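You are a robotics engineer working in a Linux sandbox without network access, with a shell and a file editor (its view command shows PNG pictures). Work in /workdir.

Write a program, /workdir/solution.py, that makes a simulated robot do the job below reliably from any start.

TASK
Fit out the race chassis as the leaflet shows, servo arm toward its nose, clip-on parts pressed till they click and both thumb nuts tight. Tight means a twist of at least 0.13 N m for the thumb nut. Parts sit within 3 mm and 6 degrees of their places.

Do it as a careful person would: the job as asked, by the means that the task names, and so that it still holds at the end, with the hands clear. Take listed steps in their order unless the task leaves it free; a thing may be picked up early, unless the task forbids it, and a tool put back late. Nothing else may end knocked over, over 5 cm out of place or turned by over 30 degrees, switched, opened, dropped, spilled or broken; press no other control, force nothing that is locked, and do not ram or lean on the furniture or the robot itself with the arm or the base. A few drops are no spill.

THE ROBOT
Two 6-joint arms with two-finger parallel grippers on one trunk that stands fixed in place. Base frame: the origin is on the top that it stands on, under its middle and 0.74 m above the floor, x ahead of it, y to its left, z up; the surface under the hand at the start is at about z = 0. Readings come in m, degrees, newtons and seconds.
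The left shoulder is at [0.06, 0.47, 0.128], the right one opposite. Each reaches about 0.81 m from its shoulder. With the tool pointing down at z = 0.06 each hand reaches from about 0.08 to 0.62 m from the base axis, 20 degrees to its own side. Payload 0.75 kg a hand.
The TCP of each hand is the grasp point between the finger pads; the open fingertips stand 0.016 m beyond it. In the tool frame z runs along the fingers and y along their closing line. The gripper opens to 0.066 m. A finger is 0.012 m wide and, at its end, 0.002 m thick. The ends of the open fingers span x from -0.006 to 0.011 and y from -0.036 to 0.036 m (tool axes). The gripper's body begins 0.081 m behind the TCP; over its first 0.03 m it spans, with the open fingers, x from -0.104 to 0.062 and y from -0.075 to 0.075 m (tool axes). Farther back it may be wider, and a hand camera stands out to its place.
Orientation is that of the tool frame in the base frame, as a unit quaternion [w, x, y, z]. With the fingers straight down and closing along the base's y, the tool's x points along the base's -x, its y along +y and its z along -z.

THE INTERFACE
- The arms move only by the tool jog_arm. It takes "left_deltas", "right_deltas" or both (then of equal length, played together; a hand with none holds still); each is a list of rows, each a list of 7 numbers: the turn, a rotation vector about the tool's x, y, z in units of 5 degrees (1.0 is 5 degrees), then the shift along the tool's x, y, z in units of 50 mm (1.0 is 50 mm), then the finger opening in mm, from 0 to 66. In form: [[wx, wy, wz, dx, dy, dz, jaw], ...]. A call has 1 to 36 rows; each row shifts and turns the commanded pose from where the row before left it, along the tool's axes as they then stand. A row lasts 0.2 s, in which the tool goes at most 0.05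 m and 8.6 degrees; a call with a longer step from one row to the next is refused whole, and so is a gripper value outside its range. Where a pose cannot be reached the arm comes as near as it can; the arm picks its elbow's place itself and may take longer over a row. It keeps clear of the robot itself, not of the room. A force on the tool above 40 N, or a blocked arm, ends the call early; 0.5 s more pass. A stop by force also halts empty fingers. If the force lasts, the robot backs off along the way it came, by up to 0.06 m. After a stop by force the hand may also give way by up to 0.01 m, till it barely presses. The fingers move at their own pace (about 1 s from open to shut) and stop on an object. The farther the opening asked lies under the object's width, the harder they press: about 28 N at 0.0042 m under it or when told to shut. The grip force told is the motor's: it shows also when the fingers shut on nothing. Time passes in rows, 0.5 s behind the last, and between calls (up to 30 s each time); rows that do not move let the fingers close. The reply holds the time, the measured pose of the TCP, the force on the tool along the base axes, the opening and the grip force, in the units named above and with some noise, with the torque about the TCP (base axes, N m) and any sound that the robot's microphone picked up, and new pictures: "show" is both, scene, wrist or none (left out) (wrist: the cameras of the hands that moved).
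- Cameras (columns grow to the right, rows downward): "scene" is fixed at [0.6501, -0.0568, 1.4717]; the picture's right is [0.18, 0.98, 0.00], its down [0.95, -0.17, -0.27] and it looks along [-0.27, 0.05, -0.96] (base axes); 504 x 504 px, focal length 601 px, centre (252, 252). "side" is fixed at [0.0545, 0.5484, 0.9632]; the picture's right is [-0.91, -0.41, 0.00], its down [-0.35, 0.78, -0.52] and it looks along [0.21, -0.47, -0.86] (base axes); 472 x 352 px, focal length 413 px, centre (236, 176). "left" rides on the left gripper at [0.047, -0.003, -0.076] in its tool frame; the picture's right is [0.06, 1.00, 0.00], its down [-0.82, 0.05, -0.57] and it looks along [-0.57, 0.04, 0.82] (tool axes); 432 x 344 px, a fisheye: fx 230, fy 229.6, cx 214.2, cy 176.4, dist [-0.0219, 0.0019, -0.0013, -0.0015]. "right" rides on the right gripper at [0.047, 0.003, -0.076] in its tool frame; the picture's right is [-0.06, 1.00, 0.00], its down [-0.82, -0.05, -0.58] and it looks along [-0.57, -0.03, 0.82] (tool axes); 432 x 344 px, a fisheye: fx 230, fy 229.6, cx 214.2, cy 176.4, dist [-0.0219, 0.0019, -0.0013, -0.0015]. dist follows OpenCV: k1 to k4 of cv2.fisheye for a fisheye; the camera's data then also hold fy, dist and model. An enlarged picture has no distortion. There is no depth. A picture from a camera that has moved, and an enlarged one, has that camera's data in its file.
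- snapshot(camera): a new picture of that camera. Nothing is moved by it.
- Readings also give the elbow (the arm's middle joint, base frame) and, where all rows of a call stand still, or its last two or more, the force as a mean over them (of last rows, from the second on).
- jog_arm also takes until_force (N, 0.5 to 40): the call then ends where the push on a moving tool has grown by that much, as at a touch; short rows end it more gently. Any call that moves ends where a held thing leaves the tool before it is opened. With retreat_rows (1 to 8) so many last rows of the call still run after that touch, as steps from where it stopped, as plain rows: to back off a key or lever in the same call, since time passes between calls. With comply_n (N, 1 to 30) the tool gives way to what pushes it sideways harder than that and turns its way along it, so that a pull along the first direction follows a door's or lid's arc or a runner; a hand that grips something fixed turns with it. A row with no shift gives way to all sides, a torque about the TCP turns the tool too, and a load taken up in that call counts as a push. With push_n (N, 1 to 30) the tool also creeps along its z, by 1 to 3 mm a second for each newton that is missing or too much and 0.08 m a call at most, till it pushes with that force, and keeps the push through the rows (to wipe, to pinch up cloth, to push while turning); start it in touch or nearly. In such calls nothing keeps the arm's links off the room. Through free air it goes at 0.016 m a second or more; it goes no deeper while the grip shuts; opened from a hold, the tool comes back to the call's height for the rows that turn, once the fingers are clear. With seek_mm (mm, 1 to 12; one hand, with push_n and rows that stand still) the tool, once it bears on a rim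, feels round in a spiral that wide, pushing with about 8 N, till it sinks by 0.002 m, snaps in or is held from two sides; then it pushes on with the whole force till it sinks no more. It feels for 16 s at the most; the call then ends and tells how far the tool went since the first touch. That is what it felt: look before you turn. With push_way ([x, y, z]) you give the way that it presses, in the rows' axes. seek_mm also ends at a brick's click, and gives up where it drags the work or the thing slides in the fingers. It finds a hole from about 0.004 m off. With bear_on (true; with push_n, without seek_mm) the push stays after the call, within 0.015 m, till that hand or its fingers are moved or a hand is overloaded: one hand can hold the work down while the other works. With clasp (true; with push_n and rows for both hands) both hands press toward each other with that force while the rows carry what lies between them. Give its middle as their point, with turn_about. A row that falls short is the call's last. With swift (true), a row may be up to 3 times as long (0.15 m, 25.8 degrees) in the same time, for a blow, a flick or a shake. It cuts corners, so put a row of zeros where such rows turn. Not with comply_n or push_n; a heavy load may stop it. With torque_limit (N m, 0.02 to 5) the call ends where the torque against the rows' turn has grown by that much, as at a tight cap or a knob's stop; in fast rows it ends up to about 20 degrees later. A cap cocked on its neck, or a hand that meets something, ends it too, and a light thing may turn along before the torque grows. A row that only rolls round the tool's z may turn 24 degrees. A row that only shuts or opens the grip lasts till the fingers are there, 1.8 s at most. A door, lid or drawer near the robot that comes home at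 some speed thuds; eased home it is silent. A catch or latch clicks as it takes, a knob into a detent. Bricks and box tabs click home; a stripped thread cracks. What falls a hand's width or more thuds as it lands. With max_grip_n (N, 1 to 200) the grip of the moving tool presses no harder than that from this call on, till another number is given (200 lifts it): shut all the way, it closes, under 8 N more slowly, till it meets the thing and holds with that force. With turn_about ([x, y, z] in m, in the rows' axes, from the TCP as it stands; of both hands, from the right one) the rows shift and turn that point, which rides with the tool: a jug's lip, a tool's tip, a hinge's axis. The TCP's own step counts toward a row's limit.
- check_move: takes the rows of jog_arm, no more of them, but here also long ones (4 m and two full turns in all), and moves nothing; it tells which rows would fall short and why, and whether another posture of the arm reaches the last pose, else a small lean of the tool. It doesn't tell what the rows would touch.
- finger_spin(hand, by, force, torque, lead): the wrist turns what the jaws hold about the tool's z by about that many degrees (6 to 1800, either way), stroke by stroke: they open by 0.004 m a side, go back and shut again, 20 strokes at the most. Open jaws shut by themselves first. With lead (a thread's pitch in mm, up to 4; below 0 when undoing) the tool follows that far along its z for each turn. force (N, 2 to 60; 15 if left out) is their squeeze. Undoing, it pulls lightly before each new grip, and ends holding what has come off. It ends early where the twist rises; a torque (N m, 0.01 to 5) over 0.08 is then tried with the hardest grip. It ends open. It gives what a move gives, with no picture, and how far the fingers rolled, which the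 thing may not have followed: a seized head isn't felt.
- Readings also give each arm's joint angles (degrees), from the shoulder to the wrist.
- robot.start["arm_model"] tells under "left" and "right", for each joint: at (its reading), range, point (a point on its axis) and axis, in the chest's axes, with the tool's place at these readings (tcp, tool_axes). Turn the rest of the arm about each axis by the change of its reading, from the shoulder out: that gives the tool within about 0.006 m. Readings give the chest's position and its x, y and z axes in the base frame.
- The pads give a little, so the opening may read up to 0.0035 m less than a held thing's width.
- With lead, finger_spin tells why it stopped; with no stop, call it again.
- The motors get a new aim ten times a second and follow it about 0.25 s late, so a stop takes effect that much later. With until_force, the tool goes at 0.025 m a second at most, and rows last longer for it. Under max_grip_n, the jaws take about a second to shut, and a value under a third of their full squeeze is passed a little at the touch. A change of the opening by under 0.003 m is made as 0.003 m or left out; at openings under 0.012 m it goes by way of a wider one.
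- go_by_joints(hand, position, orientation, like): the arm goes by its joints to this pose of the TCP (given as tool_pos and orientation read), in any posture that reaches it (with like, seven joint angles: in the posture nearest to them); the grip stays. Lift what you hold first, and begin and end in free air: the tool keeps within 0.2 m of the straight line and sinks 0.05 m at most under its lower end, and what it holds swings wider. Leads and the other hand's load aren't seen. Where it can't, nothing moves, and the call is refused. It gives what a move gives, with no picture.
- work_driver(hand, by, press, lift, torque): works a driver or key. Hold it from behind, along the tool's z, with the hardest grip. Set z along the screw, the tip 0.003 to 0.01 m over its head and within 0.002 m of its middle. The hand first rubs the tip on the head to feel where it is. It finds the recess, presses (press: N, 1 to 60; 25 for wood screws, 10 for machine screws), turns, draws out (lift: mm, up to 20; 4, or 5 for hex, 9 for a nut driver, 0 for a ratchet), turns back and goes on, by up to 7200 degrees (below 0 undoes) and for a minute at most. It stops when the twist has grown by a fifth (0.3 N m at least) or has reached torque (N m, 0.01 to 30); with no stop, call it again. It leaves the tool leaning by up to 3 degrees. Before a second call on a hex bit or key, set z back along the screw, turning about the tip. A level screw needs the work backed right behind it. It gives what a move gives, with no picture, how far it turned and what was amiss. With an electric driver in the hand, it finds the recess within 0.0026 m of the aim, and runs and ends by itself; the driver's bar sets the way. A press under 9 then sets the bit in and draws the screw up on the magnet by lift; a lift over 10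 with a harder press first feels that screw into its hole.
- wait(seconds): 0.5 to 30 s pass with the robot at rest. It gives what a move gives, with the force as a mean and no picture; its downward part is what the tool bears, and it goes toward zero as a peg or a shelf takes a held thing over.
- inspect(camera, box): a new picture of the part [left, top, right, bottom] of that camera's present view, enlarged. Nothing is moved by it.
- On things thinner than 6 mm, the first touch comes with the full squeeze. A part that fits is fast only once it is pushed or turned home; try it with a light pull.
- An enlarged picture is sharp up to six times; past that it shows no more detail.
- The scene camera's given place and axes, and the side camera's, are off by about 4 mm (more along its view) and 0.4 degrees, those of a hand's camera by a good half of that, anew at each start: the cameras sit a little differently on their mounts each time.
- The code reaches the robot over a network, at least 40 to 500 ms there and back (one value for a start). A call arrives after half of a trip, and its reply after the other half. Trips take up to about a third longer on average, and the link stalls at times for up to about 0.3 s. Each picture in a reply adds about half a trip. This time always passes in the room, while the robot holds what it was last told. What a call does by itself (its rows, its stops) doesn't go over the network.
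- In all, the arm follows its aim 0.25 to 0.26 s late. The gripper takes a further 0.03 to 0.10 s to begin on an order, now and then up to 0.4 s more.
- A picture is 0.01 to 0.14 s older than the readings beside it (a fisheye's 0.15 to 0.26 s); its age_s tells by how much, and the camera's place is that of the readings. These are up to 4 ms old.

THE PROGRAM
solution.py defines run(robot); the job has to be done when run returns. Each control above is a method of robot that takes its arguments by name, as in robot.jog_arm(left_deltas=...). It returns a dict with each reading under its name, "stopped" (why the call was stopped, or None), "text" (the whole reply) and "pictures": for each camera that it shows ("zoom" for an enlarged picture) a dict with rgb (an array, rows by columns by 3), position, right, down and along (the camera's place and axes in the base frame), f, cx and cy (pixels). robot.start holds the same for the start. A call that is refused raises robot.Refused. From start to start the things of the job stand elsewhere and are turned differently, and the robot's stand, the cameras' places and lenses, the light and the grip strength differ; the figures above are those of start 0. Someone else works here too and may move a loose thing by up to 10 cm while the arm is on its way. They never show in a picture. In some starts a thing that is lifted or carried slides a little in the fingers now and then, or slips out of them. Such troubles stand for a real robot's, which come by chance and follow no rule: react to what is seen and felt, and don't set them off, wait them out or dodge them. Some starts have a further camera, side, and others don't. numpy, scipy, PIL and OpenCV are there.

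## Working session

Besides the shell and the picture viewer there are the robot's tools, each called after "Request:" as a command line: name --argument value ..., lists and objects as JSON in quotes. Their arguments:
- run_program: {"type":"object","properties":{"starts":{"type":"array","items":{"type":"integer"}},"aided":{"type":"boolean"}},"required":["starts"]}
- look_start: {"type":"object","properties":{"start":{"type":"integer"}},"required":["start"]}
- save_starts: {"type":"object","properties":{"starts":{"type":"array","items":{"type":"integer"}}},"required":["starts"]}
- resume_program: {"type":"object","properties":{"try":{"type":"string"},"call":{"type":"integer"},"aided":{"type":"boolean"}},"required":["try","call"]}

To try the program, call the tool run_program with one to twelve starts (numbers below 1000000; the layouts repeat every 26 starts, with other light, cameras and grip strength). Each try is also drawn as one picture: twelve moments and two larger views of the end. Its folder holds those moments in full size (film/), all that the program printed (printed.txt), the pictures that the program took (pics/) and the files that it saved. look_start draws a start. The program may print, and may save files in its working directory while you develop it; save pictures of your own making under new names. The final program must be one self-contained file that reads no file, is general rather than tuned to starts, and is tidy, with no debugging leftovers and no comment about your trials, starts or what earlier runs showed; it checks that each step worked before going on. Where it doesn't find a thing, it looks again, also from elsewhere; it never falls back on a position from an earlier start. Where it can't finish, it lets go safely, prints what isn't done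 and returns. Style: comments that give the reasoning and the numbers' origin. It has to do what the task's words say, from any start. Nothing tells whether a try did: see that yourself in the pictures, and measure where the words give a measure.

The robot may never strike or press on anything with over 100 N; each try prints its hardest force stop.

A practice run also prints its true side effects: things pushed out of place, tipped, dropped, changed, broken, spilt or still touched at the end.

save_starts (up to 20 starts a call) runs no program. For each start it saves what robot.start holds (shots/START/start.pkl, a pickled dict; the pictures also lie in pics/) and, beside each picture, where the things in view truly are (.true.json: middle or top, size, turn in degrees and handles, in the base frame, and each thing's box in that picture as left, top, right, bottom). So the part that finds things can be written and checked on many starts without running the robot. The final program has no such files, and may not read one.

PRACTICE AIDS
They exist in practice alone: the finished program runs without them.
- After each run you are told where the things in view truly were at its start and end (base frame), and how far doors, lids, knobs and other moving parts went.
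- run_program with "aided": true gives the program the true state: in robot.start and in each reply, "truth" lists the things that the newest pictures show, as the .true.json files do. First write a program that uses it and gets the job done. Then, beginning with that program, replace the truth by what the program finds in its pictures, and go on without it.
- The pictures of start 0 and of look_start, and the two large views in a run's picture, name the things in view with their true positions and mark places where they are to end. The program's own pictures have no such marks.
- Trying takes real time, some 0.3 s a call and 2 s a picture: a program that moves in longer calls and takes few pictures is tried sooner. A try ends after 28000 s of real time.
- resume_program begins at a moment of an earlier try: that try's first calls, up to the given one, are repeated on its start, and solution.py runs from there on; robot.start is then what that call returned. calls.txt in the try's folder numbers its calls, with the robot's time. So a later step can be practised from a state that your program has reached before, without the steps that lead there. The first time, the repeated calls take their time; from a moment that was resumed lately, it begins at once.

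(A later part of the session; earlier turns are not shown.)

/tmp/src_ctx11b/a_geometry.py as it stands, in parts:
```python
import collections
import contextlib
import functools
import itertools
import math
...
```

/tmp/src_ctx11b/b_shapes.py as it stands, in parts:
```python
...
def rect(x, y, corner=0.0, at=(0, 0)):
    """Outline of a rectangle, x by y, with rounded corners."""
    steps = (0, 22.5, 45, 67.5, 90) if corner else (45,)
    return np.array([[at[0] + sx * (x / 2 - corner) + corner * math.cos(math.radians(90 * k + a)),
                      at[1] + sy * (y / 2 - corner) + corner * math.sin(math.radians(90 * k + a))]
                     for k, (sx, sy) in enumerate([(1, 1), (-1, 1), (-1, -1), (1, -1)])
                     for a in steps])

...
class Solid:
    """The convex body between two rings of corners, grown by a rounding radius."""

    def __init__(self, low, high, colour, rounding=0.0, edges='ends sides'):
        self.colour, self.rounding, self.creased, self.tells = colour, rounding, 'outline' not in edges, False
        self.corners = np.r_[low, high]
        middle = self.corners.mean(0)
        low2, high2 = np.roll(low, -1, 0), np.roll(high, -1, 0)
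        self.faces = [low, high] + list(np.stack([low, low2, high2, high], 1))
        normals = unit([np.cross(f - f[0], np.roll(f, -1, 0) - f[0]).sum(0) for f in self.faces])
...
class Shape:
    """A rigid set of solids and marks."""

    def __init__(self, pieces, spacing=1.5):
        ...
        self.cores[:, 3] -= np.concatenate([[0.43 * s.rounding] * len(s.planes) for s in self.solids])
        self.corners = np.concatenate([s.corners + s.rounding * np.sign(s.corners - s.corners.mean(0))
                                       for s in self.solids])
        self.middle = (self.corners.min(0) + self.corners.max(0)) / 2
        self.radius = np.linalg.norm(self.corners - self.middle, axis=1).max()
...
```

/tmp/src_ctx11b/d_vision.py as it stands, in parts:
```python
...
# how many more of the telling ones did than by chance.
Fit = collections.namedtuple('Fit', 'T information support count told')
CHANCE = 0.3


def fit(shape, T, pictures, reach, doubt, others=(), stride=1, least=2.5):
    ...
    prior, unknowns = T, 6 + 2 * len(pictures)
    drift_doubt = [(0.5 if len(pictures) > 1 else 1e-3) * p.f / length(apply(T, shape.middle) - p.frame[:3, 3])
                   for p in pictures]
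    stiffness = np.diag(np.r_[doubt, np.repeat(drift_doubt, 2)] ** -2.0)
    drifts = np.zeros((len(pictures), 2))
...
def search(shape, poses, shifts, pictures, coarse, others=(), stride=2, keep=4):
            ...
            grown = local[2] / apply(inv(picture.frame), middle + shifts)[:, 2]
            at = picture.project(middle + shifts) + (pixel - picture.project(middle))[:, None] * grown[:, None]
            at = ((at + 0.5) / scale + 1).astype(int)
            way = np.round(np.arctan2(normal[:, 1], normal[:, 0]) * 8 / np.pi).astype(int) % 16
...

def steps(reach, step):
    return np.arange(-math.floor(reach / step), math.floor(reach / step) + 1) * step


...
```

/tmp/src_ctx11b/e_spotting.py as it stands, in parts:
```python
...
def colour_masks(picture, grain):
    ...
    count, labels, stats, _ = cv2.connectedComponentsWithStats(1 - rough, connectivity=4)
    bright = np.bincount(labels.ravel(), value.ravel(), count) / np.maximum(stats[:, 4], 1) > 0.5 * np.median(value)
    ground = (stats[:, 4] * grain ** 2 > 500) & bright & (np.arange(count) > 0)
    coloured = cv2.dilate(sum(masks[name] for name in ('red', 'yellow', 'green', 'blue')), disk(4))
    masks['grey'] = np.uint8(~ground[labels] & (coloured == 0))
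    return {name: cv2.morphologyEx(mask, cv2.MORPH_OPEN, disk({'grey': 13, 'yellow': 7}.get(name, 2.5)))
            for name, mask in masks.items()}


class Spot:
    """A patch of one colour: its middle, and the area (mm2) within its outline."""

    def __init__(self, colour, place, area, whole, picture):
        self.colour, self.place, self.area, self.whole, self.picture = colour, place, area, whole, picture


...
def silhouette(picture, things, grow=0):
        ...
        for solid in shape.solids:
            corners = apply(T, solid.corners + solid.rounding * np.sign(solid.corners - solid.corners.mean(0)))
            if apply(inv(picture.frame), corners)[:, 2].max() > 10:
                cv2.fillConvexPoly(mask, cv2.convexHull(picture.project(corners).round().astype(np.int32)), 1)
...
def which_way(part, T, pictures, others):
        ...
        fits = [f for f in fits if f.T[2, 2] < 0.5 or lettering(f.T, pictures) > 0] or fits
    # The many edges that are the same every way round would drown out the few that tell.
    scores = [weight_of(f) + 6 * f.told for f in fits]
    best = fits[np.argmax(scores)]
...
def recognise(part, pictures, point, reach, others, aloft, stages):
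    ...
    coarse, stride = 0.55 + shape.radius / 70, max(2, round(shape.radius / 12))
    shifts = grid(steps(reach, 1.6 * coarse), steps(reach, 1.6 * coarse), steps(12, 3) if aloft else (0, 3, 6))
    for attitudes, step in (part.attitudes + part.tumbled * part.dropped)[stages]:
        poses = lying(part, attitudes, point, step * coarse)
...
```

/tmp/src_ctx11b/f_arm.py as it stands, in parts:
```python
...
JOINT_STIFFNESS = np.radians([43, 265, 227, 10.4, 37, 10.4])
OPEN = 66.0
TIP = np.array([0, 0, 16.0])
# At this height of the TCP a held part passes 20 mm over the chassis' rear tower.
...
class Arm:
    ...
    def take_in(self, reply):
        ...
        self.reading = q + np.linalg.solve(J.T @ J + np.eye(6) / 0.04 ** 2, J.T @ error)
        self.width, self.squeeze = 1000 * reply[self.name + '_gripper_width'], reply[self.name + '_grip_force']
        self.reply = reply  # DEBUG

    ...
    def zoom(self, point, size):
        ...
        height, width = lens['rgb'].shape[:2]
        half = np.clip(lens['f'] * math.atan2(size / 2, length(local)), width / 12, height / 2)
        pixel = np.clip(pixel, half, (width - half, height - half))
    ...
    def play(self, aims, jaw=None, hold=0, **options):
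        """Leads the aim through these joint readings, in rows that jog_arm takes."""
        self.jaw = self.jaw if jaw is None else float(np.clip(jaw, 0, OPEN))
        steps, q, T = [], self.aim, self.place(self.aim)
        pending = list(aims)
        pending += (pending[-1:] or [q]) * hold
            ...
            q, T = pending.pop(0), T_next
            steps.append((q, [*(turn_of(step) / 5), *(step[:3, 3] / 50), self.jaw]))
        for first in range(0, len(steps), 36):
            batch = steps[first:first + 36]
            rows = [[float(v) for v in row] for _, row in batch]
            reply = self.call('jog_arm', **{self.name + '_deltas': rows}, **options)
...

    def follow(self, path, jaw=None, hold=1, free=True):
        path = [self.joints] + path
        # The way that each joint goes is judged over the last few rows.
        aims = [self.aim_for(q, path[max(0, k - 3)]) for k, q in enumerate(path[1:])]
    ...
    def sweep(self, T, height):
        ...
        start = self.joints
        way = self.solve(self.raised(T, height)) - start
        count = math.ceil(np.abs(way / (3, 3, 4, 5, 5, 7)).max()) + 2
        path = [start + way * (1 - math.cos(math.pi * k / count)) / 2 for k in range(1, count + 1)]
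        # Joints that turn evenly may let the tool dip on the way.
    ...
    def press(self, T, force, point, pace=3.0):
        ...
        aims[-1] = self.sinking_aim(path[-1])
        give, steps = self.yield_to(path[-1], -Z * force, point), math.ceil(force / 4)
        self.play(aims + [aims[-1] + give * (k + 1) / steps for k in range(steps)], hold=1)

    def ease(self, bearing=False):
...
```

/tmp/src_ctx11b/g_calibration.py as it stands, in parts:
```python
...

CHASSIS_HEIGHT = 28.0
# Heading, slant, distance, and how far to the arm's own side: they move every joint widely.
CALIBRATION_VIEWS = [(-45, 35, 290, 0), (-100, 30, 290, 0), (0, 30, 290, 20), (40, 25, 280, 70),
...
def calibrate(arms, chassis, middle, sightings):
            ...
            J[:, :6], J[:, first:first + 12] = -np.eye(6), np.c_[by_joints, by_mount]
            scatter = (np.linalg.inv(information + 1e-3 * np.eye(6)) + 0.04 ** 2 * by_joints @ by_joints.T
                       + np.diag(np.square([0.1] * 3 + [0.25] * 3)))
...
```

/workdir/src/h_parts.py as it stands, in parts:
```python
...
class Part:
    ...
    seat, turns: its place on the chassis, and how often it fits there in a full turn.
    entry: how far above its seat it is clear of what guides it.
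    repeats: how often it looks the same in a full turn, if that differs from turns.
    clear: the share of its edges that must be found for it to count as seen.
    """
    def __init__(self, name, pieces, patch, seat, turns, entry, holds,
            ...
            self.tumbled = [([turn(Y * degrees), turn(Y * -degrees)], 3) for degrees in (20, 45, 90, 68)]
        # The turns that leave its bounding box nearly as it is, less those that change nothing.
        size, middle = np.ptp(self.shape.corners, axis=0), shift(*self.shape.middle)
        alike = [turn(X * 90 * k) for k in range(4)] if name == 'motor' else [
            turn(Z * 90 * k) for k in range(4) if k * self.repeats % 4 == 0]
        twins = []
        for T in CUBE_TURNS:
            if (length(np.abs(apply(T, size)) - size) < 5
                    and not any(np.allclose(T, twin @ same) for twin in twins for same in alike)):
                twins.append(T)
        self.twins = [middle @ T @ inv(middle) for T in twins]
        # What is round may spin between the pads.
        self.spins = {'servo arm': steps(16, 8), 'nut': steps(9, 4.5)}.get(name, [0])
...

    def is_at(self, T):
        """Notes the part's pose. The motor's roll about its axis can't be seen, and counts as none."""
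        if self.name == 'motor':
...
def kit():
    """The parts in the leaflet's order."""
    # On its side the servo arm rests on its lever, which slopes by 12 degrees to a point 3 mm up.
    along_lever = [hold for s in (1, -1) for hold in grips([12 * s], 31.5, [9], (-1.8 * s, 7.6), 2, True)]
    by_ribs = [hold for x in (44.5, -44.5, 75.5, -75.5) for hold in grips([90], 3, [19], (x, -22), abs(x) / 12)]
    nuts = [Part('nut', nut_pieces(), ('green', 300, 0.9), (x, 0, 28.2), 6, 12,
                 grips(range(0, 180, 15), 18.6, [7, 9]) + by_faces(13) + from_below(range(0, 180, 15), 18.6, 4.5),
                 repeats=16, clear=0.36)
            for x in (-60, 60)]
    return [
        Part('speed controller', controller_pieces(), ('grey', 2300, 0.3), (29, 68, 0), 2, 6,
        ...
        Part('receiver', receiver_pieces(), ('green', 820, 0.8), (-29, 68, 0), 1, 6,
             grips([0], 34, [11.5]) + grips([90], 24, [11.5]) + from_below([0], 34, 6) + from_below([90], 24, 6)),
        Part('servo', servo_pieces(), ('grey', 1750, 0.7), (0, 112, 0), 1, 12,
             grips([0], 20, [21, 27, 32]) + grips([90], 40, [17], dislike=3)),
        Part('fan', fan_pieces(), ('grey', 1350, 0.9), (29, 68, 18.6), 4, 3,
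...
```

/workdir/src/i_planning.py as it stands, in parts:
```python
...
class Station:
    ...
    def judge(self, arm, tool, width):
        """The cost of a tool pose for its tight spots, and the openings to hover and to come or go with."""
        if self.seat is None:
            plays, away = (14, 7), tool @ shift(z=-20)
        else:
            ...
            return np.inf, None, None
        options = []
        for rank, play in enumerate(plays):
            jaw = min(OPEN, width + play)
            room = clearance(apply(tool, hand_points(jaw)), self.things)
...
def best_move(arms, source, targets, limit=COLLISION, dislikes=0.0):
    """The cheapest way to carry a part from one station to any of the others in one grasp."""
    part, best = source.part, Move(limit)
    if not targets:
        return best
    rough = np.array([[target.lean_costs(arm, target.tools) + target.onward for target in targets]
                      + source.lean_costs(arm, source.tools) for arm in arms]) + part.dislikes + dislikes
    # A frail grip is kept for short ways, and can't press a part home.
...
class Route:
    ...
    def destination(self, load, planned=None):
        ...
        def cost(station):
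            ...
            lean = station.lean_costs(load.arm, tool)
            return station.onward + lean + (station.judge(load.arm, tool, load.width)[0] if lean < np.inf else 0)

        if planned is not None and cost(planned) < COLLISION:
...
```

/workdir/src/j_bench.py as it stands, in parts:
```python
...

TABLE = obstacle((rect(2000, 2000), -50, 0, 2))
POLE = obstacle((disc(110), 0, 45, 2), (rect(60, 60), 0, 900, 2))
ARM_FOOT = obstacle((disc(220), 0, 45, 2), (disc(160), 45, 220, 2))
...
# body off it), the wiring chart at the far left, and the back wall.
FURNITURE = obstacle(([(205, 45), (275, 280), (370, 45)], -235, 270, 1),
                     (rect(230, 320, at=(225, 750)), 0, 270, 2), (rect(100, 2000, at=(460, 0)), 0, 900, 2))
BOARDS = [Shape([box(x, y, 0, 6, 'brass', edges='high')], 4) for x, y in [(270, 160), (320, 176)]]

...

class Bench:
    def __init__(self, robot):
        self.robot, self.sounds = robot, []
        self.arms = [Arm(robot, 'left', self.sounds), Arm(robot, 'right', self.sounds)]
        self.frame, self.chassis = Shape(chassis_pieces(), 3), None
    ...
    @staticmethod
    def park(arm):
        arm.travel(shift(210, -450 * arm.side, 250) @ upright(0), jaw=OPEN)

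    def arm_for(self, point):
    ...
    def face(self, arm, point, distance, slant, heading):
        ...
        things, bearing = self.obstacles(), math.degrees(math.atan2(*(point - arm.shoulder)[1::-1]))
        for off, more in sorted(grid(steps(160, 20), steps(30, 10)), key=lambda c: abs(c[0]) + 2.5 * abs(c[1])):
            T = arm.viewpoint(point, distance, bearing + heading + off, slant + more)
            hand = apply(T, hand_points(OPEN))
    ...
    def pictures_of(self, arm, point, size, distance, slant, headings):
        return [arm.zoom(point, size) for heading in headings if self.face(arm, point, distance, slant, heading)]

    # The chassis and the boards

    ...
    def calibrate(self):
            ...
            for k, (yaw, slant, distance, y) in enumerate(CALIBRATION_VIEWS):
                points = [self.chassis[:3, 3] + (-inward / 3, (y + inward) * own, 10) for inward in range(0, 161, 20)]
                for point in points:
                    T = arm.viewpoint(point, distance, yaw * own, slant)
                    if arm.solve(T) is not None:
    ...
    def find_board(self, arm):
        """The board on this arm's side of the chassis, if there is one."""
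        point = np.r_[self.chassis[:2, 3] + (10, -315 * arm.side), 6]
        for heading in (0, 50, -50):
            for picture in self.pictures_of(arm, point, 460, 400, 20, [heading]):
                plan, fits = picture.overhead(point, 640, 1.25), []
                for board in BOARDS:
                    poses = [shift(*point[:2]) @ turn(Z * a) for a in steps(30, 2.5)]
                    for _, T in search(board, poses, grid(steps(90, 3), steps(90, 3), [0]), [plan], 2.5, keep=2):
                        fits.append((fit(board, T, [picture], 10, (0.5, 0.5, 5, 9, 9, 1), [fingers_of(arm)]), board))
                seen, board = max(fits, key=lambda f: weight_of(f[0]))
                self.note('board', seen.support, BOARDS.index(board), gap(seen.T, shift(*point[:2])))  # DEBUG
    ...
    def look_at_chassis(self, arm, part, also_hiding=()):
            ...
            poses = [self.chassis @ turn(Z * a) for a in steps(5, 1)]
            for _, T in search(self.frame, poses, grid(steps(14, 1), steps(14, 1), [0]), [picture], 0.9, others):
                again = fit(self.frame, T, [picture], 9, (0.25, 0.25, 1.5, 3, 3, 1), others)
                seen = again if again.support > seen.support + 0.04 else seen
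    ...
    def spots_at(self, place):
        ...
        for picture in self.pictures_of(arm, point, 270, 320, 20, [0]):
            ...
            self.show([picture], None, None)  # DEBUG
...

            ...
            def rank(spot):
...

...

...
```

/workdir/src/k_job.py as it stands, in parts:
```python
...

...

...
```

```bash
cd /workdir; export OMP_NUM_THREADS=1 OPENBLAS_NUM_THREADS=1; python - <<'E'
from ed import sub
sub('src/a_geometry.py',[('''import collections
import contextlib
''','''"""Fits out the race chassis in the leaflet's order.

The arms' readings are off by more than the parts' play, so all is judged by sight. The chassis
and each part have a model whose edges are fitted to enlarged hand-camera pictures.

1. Both hands look at the chassis from all round, which calibrates their joints and cameras.
2. The parts are spotted by their colours, and told apart by their shapes.
3. For each part a hand and a grasp are planned. One that lies on its side or back, or that no
   one hand can carry to its seat, is set down on the table and taken anew.
4. The held part and its seat are seen with the same camera, so that its errors drop out. Clips
   are pressed till they are heard to click, and nuts are turned till their twist stops the wrist.
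5. Each part is looked at on its seat. After any trouble, the part is searched for and tried anew.
"""

import collections
import contextlib
''')])
sub('src/b_shapes.py',[
('''        self.corners = np.r_[low, high]
        middle = self.corners.mean(0)
''','''        self.corners = np.r_[low, high]
        middle = self.corners.mean(0)
        self.bounds = self.corners + rounding * np.sign(self.corners - middle)
'''),
('''        self.corners = np.concatenate([s.corners + s.rounding * np.sign(s.corners - s.corners.mean(0))
                                       for s in self.solids])
''','''        self.corners = np.concatenate([s.bounds for s in self.solids])
'''),
('''    """The convex body between two rings of corners, grown by a rounding radius."""
''','''    """The convex body between two rings of corners, grown by a rounding radius.

    edges: which of them show in a picture: 'low', 'high' (both: 'ends') and 'sides'; with
    'outline', only where they lie on the outline.
    """
'''),
('''    """A rigid set of solids and marks."""
''','''    """A rigid set of solids and marks, with a sample every so many mm along their edges.

    Each sample has a point, its edge's way (along), the normals of the faces that meet there
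    (n1, n2), the way out of the body, and a share: under 1 where its edge is short.
    """
''')])
sub('src/d_vision.py',[
('''    drift_doubt = [(0.5 if len(pictures) > 1 else 1e-3) * p.f / length(apply(T, shape.middle) - p.frame[:3, 3])
                   for p in pictures]
''','''    drift_mm = 0.5 if len(pictures) > 1 else 1e-3
    drift_doubt = [drift_mm * p.f / length(apply(T, shape.middle) - p.frame[:3, 3]) for p in pictures]
'''),
('''            at = picture.project(middle + shifts) + (pixel - picture.project(middle))[:, None] * grown[:, None]
''','''            spokes = pixel - picture.project(middle)
            at = picture.project(middle + shifts) + spokes[:, None] * grown[:, None]
'''),
('''Fit = collections.namedtuple('Fit', 'T information support count told')
CHANCE = 0.3
''','''Fit = collections.namedtuple('Fit', 'T information support count told')
# A shape in a wrong pose finds about this share of its edges among other things; a right one 0.5 to 0.9.
CHANCE = 0.3
'''),
('''def steps(reach, step):
''','''def steps(reach, step):
    """The multiples of step from -reach to reach."""
''')])
sub('src/e_spotting.py',[
('''    bright = np.bincount(labels.ravel(), value.ravel(), count) / np.maximum(stats[:, 4], 1) > 0.5 * np.median(value)
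    ground = (stats[:, 4] * grain ** 2 > 500) & bright & (np.arange(count) > 0)
''','''    pixels = stats[:, cv2.CC_STAT_AREA]
    brightness = np.bincount(labels.ravel(), value.ravel(), count) / np.maximum(pixels, 1)
    ground = (pixels * grain ** 2 > 500) & (brightness > 0.5 * np.median(value)) & (np.arange(count) > 0)
'''),
('''    masks['grey'] = np.uint8(~ground[labels] & (coloured == 0))
''','''    masks['grey'] = np.uint8(~ground[labels] & (coloured == 0))
    # Mere lines are rubbed out: no grey part is under 13 mm wide, and the wood has yellow streaks.
'''),
('''class Spot:
    """A patch of one colour: its middle, and the area (mm2) within its outline."""

    def __init__(self, colour, place, area, whole, picture):
        self.colour, self.place, self.area, self.whole, self.picture = colour, place, area, whole, picture
''','''@dataclasses.dataclass(eq=False)
class Spot:
    """A patch of one colour: its middle, the area (mm2) within its outline, and if all of it shows."""
    colour: str
    place: np.ndarray
    area: float
    whole: bool
    picture: Picture
'''),
('''            corners = apply(T, solid.corners + solid.rounding * np.sign(solid.corners - solid.corners.mean(0)))
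''','''            corners = apply(T, solid.bounds)
'''),
('''    shifts = grid(steps(reach, 1.6 * coarse), steps(reach, 1.6 * coarse), steps(12, 3) if aloft else (0, 3, 6))
''','''    # The boards are 6 mm thick.
    heights = steps(12, 3) if aloft else (0, 3, 6)
    shifts = grid(steps(reach, 1.6 * coarse), steps(reach, 1.6 * coarse), heights)
'''),
('''    # The many edges that are the same every way round would drown out the few that tell.
''','''    # The edges that are the same every way round would drown out those that tell, a sixth as many.
''')])
sub('src/a_geometry.py',[('import contextlib\n','import contextlib\nimport dataclasses\n')])
sub('src/f_arm.py',[
('''        self.width, self.squeeze = 1000 * reply[self.name + '_gripper_width'], reply[self.name + '_grip_force']
''','''        self.width = 1000 * reply[self.name + '_gripper_width']
        self.squeeze = reply[self.name + '_grip_force']
'''),
('''OPEN = 66.0
TIP''','''# The widest opening and the fingertips' place, as the task gives them.
OPEN = 66.0
TIP'''),
('''        half = np.clip(lens['f']''','''        # Enlarging by over six times shows nothing more.
        half = np.clip(lens['f']'''),
('''        """Leads the aim through these joint readings, in rows that jog_arm takes."""
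''','''        """Leads the aim through these joint readings; jog_arm takes 36 rows of 50 mm and 8.6 degrees."""
'''),
('''        steps, q, T = [], self.aim, self.place(self.aim)
''','''        legs, q, T = [], self.aim, self.place(self.aim)
'''),
('''            steps.append((q,''','''            legs.append((q,'''),
('''        for first in range(0, len(steps), 36):
            batch = steps[first:first + 36]
''','''        for first in range(0, len(legs), 36):
            batch = legs[first:first + 36]
'''),
('''        give, steps = self.yield_to(path[-1], -Z * force, point), math.ceil(force / 4)
        self.play(aims + [aims[-1] + give * (k + 1) / steps for k in range(steps)], hold=1)
''','''        give, count = self.yield_to(path[-1], -Z * force, point), math.ceil(force / 4)
        self.play(aims + [aims[-1] + give * (k + 1) / count for k in range(count)], hold=1)
'''),
('''    def follow(self, path, jaw=None, hold=1, free=True):
''','''    def follow(self, path, jaw=None, hold=1, free=True):
        """Leads the true joints along a path; free: the tool is sure to touch nothing."""
'''),
('''        way = self.solve(self.raised(T, height)) - start
''','''        way = self.solve(self.raised(T, height)) - start
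        # Degrees a row for each joint; the move starts and ends gently, so that no load is flung.
''')])
sub('src/b_shapes.py',[('''    steps = (0, 22.5, 45, 67.5, 90) if corner else (45,)
''','''    arc = (0, 22.5, 45, 67.5, 90) if corner else (45,)
'''),('for a in steps])','for a in arc])')])
sub('src/g_calibration.py',[('''CHASSIS_HEIGHT = 28.0
''','''# The jig holds the chassis' plate this high over the table.
CHASSIS_HEIGHT = 28.0
'''),('''            scatter = (np.linalg.inv(''','''            # A sighting errs by its fit, by the joints' play (0.04 degrees) and by the model's sizes.
            scatter = (np.linalg.inv(''')])
sub('src/h_parts.py',[
('''    by_ribs = [hold for x in (44.5, -44.5, 75.5, -75.5) for hold in grips([90], 3, [19], (x, -22), abs(x) / 12)]
    nuts = [Part('nut', nut_pieces(), ('green', 300, 0.9), (x, 0, 28.2), 6, 12,
                 grips(range(0, 180, 15), 18.6, [7, 9]) + by_faces(13) + from_below(range(0, 180, 15), 18.6, 4.5),
                 repeats=16, clear=0.36)
            for x in (-60, 60)]
''','''    # The wing is held by its rear wall; by a rib it would hang the more askew, the farther out.
    by_ribs = [hold for x in (44.5, -44.5, 75.5, -75.5)
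               for hold in grips([90], 3, [19], (x, -22), abs(x) / 12)]
    all_round = range(0, 180, 15)
    nuts = [Part('nut', nut_pieces(), ('green', 300, 0.9), (x, 0, 28.2), 6, 12,
                 grips(all_round, 18.6, [7, 9]) + by_faces(13) + from_below(all_round, 18.6, 4.5),
                 repeats=16, clear=0.36) for x in (-60, 60)]
'''),
('''             grips([0], 34, [11.5]) + grips([90], 24, [11.5]) + from_below([0], 34, 6) + from_below([90], 24, 6)),
''','''             grips([0], 34, [11.5]) + grips([90], 24, [11.5])
             + from_below([0], 34, 6) + from_below([90], 24, 6)),
'''),
('''    """The parts in the leaflet's order."""
''','''    """The parts in the leaflet's order. The pads hold each above the walls that its seat has."""
'''),
('''    entry: how far above its seat it is clear of what guides it.
''','''    entry: how far above its seat it is clear of what guides it.
    holds: the grasps, each a pose of the tool in the part's frame, a width, a dislike and a frailty.
'''),
('''        # The turns that leave its bounding box nearly as it is, less those that change nothing.
        size, middle = np.ptp(self.shape.corners, axis=0), shift(*self.shape.middle)
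        alike = [turn(X * 90 * k) for k in range(4)] if name == 'motor' else [
            turn(Z * 90 * k) for k in range(4) if k * self.repeats % 4 == 0]
        twins = []
        for T in CUBE_TURNS:
            if (length(np.abs(apply(T, size)) - size) < 5
                    and not any(np.allclose(T, twin @ same) for twin in twins for same in alike)):
                twins.append(T)
        self.twins = [middle @ T @ inv(middle) for T in twins]
''',''),
('''    def is_at(self, T):
''','''    @functools.cached_property
    def twins(self):
        """The turns that leave its bounding box nearly as it is, less those that change nothing."""
        size, middle = np.ptp(self.shape.corners, axis=0), shift(*self.shape.middle)
        alike = [turn(X * 90 * k) for k in range(4)] if self.name == 'motor' else [
            turn(Z * 90 * k) for k in range(4) if k * self.repeats % 4 == 0]
        twins = []
        for T in CUBE_TURNS:
            if (length(np.abs(apply(T, size)) - size) < 5
                    and not any(np.allclose(T, twin @ same) for twin in twins for same in alike)):
                twins.append(T)
        return [middle @ T @ inv(middle) for T in twins]

    def is_at(self, T):
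''')])
sub('src/i_planning.py',[
('''            return station.onward + lean + (station.judge(load.arm, tool, load.width)[0] if lean < np.inf else 0)
''','''            if lean == np.inf:
                return lean
            return station.onward + lean + station.judge(load.arm, tool, load.width)[0]
'''),
('''        if self.seat is None:
            plays, away''','''        # The fingers open wider than the part by the first play, or by the second where it is tight.
        if self.seat is None:
            plays, away'''),
('''        options = []
        for rank, play in enumerate(plays):
''','''        # The hand is placed to 0.6 mm, and has room to spare from 4 mm on.
        options = []
        for rank, play in enumerate(plays):
'''),
('''    part, best = source.part, Move(limit)
    if not targets:
        return best
''','''    part, best = source.part, Move(limit)
    if not targets:
        return best
    # The leans are quickly reckoned, so the slow check for room is done in their order.
''')])
sub('src/j_bench.py',[
('''TABLE = obstacle((rect(2000, 2000), -50, 0, 2))
POLE''','''# Where the hands must not go, with a margin; the sizes are read off the cameras' pictures.
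TABLE = obstacle((rect(2000, 2000), -50, 0, 2))
POLE'''),
('''FURNITURE = obstacle(([(205, 45), (275, 280), (370, 45)], -235, 270, 1),
''','''LEAFLET_ENDS = (-235, 270)
FURNITURE = obstacle(([(205, 45), (275, 280), (370, 45)], *LEAFLET_ENDS, 1),
'''),
('''BOARDS = [''','''# The two wooden boards that the parts are laid out on.
BOARDS = ['''),
('''(x > 170 and -235 < y < 270))''','''(x > 170 and LEAFLET_ENDS[0] < y < LEAFLET_ENDS[1]))'''),
('''        for off, more in sorted(grid(steps(160, 20), steps(30, 10)), key=lambda c: abs(c[0]) + 2.5 * abs(c[1])):
''','''        changes_of_view = grid(steps(160, 20), steps(30, 10))
        for off, more in sorted(changes_of_view, key=lambda c: abs(c[0]) + 2.5 * abs(c[1])):
'''),
('''        return [arm.zoom(point, size) for heading in headings if self.face(arm, point, distance, slant, heading)]
''','''        return [arm.zoom(point, size) for heading in headings
                if self.face(arm, point, distance, slant, heading)]
'''),
('''                points = [self.chassis[:3, 3] + (-inward / 3, (y + inward) * own, 10) for inward in range(0, 161, 20)]
                for point in points:
''','''                # A view that is out of reach is moved toward the arm's own side.
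                for inward in range(0, 161, 20):
                    point = self.chassis[:3, 3] + (-inward / 3, (y + inward) * own, 10)
'''),
('''        point = np.r_[self.chassis[:2, 3] + (10, -315 * arm.side), 6]
        for heading in (0, 50, -50):
''','''        point = np.r_[self.chassis[:2, 3] + (10, -315 * arm.side), 6]
        poses = [shift(*point[:2]) @ turn(Z * a) for a in steps(30, 2.5)]
        shifts, doubt = grid(steps(90, 3), steps(90, 3), [0]), (0.5, 0.5, 5, 9, 9, 1)
        for heading in (0, 50, -50):
'''),
('''                plan, fits = picture.overhead(point, 640, 1.25), []
                for board in BOARDS:
                    poses = [shift(*point[:2]) @ turn(Z * a) for a in steps(30, 2.5)]
                    for _, T in search(board, poses, grid(steps(90, 3), steps(90, 3), [0]), [plan], 2.5, keep=2):
                        fits.append((fit(board, T, [picture], 10, (0.5, 0.5, 5, 9, 9, 1), [fingers_of(arm)]), board))
''','''                plan = picture.overhead(point, 640, 1.25)
                fits = [(fit(board, T, [picture], 10, doubt, [fingers_of(arm)]), board) for board in BOARDS
                        for _, T in search(board, poses, shifts, [plan], 2.5, keep=2)]
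'''),
('''            for _, T in search(self.frame, poses, grid(steps(14, 1), steps(14, 1), [0]), [picture], 0.9, others):
''','''            shifts = grid(steps(14, 1), steps(14, 1), [0])
            for _, T in search(self.frame, poses, shifts, [picture], 0.9, others):
'''),
('''            spots += spots_in(picture, silhouette(picture, [(self.frame, self.chassis), fingers_of(arm)], 4), 15)
''','''            hidden = silhouette(picture, [(self.frame, self.chassis), fingers_of(arm)], 4)
            spots += spots_in(picture, hidden, point[2])
'''),
('''    def search_at(self, places, patience):
''','''    def search_at(self, places):
'''),
('''            if rank(spot) > patience:
                return
''','''            # That is a patch five times too large or too small for any of them.
            if rank(spot) > 1.6:
                return
'''),
('''NEAR_TILES], 1.6)''','''NEAR_TILES])'''),
('''self.search_at(places, 1.6)''','''self.search_at(places)'''),
('''    def park(arm):
''','''    def park(arm):
        """High up in front of its own shoulder, a hand is clear of the work and of the other arm."""
'''),
('''class Bench:
''','''class Bench:
    """What is known of the chassis and the parts, and the looking that finds it out."""

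''')])
sub('src/k_job.py',[
('''        dislikes = sum(3.0 * (np.linalg.norm(part.grasps[:, :3, :3] - part.grasps[k, :3, :3], axis=(1, 2)) < 0.5)
                       for k in failed)
''','''        # Grasps within 20 degrees of a failed one are shunned too.
        turns = part.grasps[:, :3, :3]
        dislikes = sum(3.0 * (np.linalg.norm(turns - turns[k], axis=(1, 2)) < 0.5) for k in failed)
'''),
('''            room = apply(tool, hand_points(arm.jaw))[:, 2].min() - apply(part.T, part.shape.corners)[:, 2].min()
''','''            ground = apply(part.T, part.shape.corners)[:, 2].min()
            room = apply(tool, hand_points(arm.jaw))[:, 2].min() - ground
'''),
('''        if not max(width - 4.5, 0.6) < arm.width < width + 4:
''','''        # The pads give by up to 3.5 mm.
        if not max(width - 4.5, 0.6) < arm.width < width + 4:
'''),
('''                seen = max((fit(shape, self.chassis @ seat @ turn(Z * spin), [picture], 12,
                                (2, 2, 2, 1.5, 1.5, 1.2), others) for spin in part.spins), key=lambda f: f.support)
''','''                poses = [self.chassis @ seat @ turn(Z * spin) for spin in part.spins]
                seen = max((fit(shape, T, [picture], 12, (2, 2, 2, 1.5, 1.5, 1.2), others) for T in poses),
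                           key=lambda f: f.support)
'''),
('''        proud, askew: how far it may stand above its seat (mm), and be turned (degrees).
''','''        proud, askew: how far it may stand above its seat (mm), and be turned (degrees).
        The limits lie a little inside the task's 3 mm and 6 degrees.
'''),
('''            self.doubts.append(f'the {part.name} ' + ('gave no click' if silent else 'clicked, but looks askew'))
''','''            flaw = 'gave no click' if silent else 'clicked, but looks askew'
            self.doubts.append(f'the {part.name} {flaw}')
'''),
('''class Job(Bench):
''','''class Job(Bench):
    """The handling of the parts; load is what a hand holds, and doubts what may not be right."""

'''),
('''    def pick(self, part, move):
''','''    def pick(self, part, move):
        """Takes a part as planned, lifts it, and looks how it lies in the hand."""
'''),
('''    def fit_part(self, part):
''','''    def fit_part(self, part):
        """A part that lies upside down takes up to eight rounds; the rest are for troubles."""
'''),
('''        """Parts are laid aside between the pole and the jig, where both hands reach the table."""
''','''        """Parts are laid aside where both hands reach the table: midway between the pole's foot
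        (55 mm in radius) and the jig's near edge (132 mm from the chassis' middle).
        """
''')])
E
python build.py; awk 'length>110' solution.py; wc solution.py; python - <<'E'
import runpy;G=runpy.run_path('/workdir/solution.py');print(len(G['kit']()))
exec(open('/workdir/solution.py').read(),{})
E
grep -nE "DEBUG|note\(|show\(|keep\(|trial|start [0-9]|earlier" solution.py
```

```text
  2511  16169 125359 solution.py
14
```

```bash
cd /workdir && export OMP_NUM_THREADS=1 OPENBLAS_NUM_THREADS=1 && python build.py && wc -l solution.py && md5sum solution.py && head -80 solution.py && ls runs | tail -5
```

```text
2511 solution.py
d8779c816c3c3e992a0d64dc81fe917d  solution.py
"""Fits out the race chassis in the leaflet's order.

The arms' readings are off by more than the parts' play, so all is judged by sight. The chassis
and each part have a model whose edges are fitted to enlarged hand-camera pictures.

1. Both hands look at the chassis from all round, which calibrates their joints and cameras.
2. The parts are spotted by their colours, and told apart by their shapes.
3. For each part a hand and a grasp are planned. One that lies on its side or back, or that no
   one hand can carry to its seat, is set down on the table and taken anew.
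4. The held part and its seat are seen with the same camera, so that its errors drop out. Clips
   are pressed till they are heard to click, and nuts are turned till their twist stops the wrist.
5. Each part is looked at on its seat. After any trouble, the part is searched for and tried anew.
"""

import collections
import contextlib
import dataclasses
import functools
import itertools
import math
import re

import cv2
import numpy as np
from scipy.spatial.transform import Rotation

# ----------------------------------------------------------------------------
# Poses: 4 x 4 matrices. Lengths are in mm and angles in degrees throughout.
# ----------------------------------------------------------------------------

X, Y, Z = np.eye(3)


def unit(v):
    v = np.asarray(v, float)
    return v / np.maximum(np.linalg.norm(v, axis=-1, keepdims=True), 1e-12)


def pose(rotation=None, place=(0, 0, 0)):
    T = np.eye(4)
    if rotation is not None:
        T[:3, :3] = rotation
    T[:3, 3] = place
    return T


def shift(x=0.0, y=0.0, z=0.0):
    return pose(place=(x, y, z))


def turn(vector):
    """The pose that turns about this vector by its length."""
    return pose(cv2.Rodrigues(np.radians(np.asarray(vector, float)))[0])


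def turn_of(T):
    return Rotation.from_matrix(T[:3, :3]).as_rotvec(degrees=True)


def inv(T):
    return pose(T[:3, :3].T, -T[:3, :3].T @ T[:3, 3])


def apply(T, points):
    return np.asarray(points, float) @ T[:3, :3].T + T[:3, 3]


def nudge(T, step, about):
    """T, turned by step[:3] about a point and shifted by step[3:], both in outer axes."""
    return shift(*(about + step[3:])) @ turn(step[:3]) @ shift(*-about) @ T


def gap(T, T0, point=(0, 0, 0)):
    """The step that takes T0 to T, about a point that is given in their own frame."""
    return np.r_[turn_of(T @ inv(T0)), apply(T, point) - apply(T0, point)]


def angle(a, b):
    return math.degrees(math.acos(np.clip(unit(a) @ unit(b), -1, 1)))

050_start97
051_start93
052_start18
053_start18
054_start18
```

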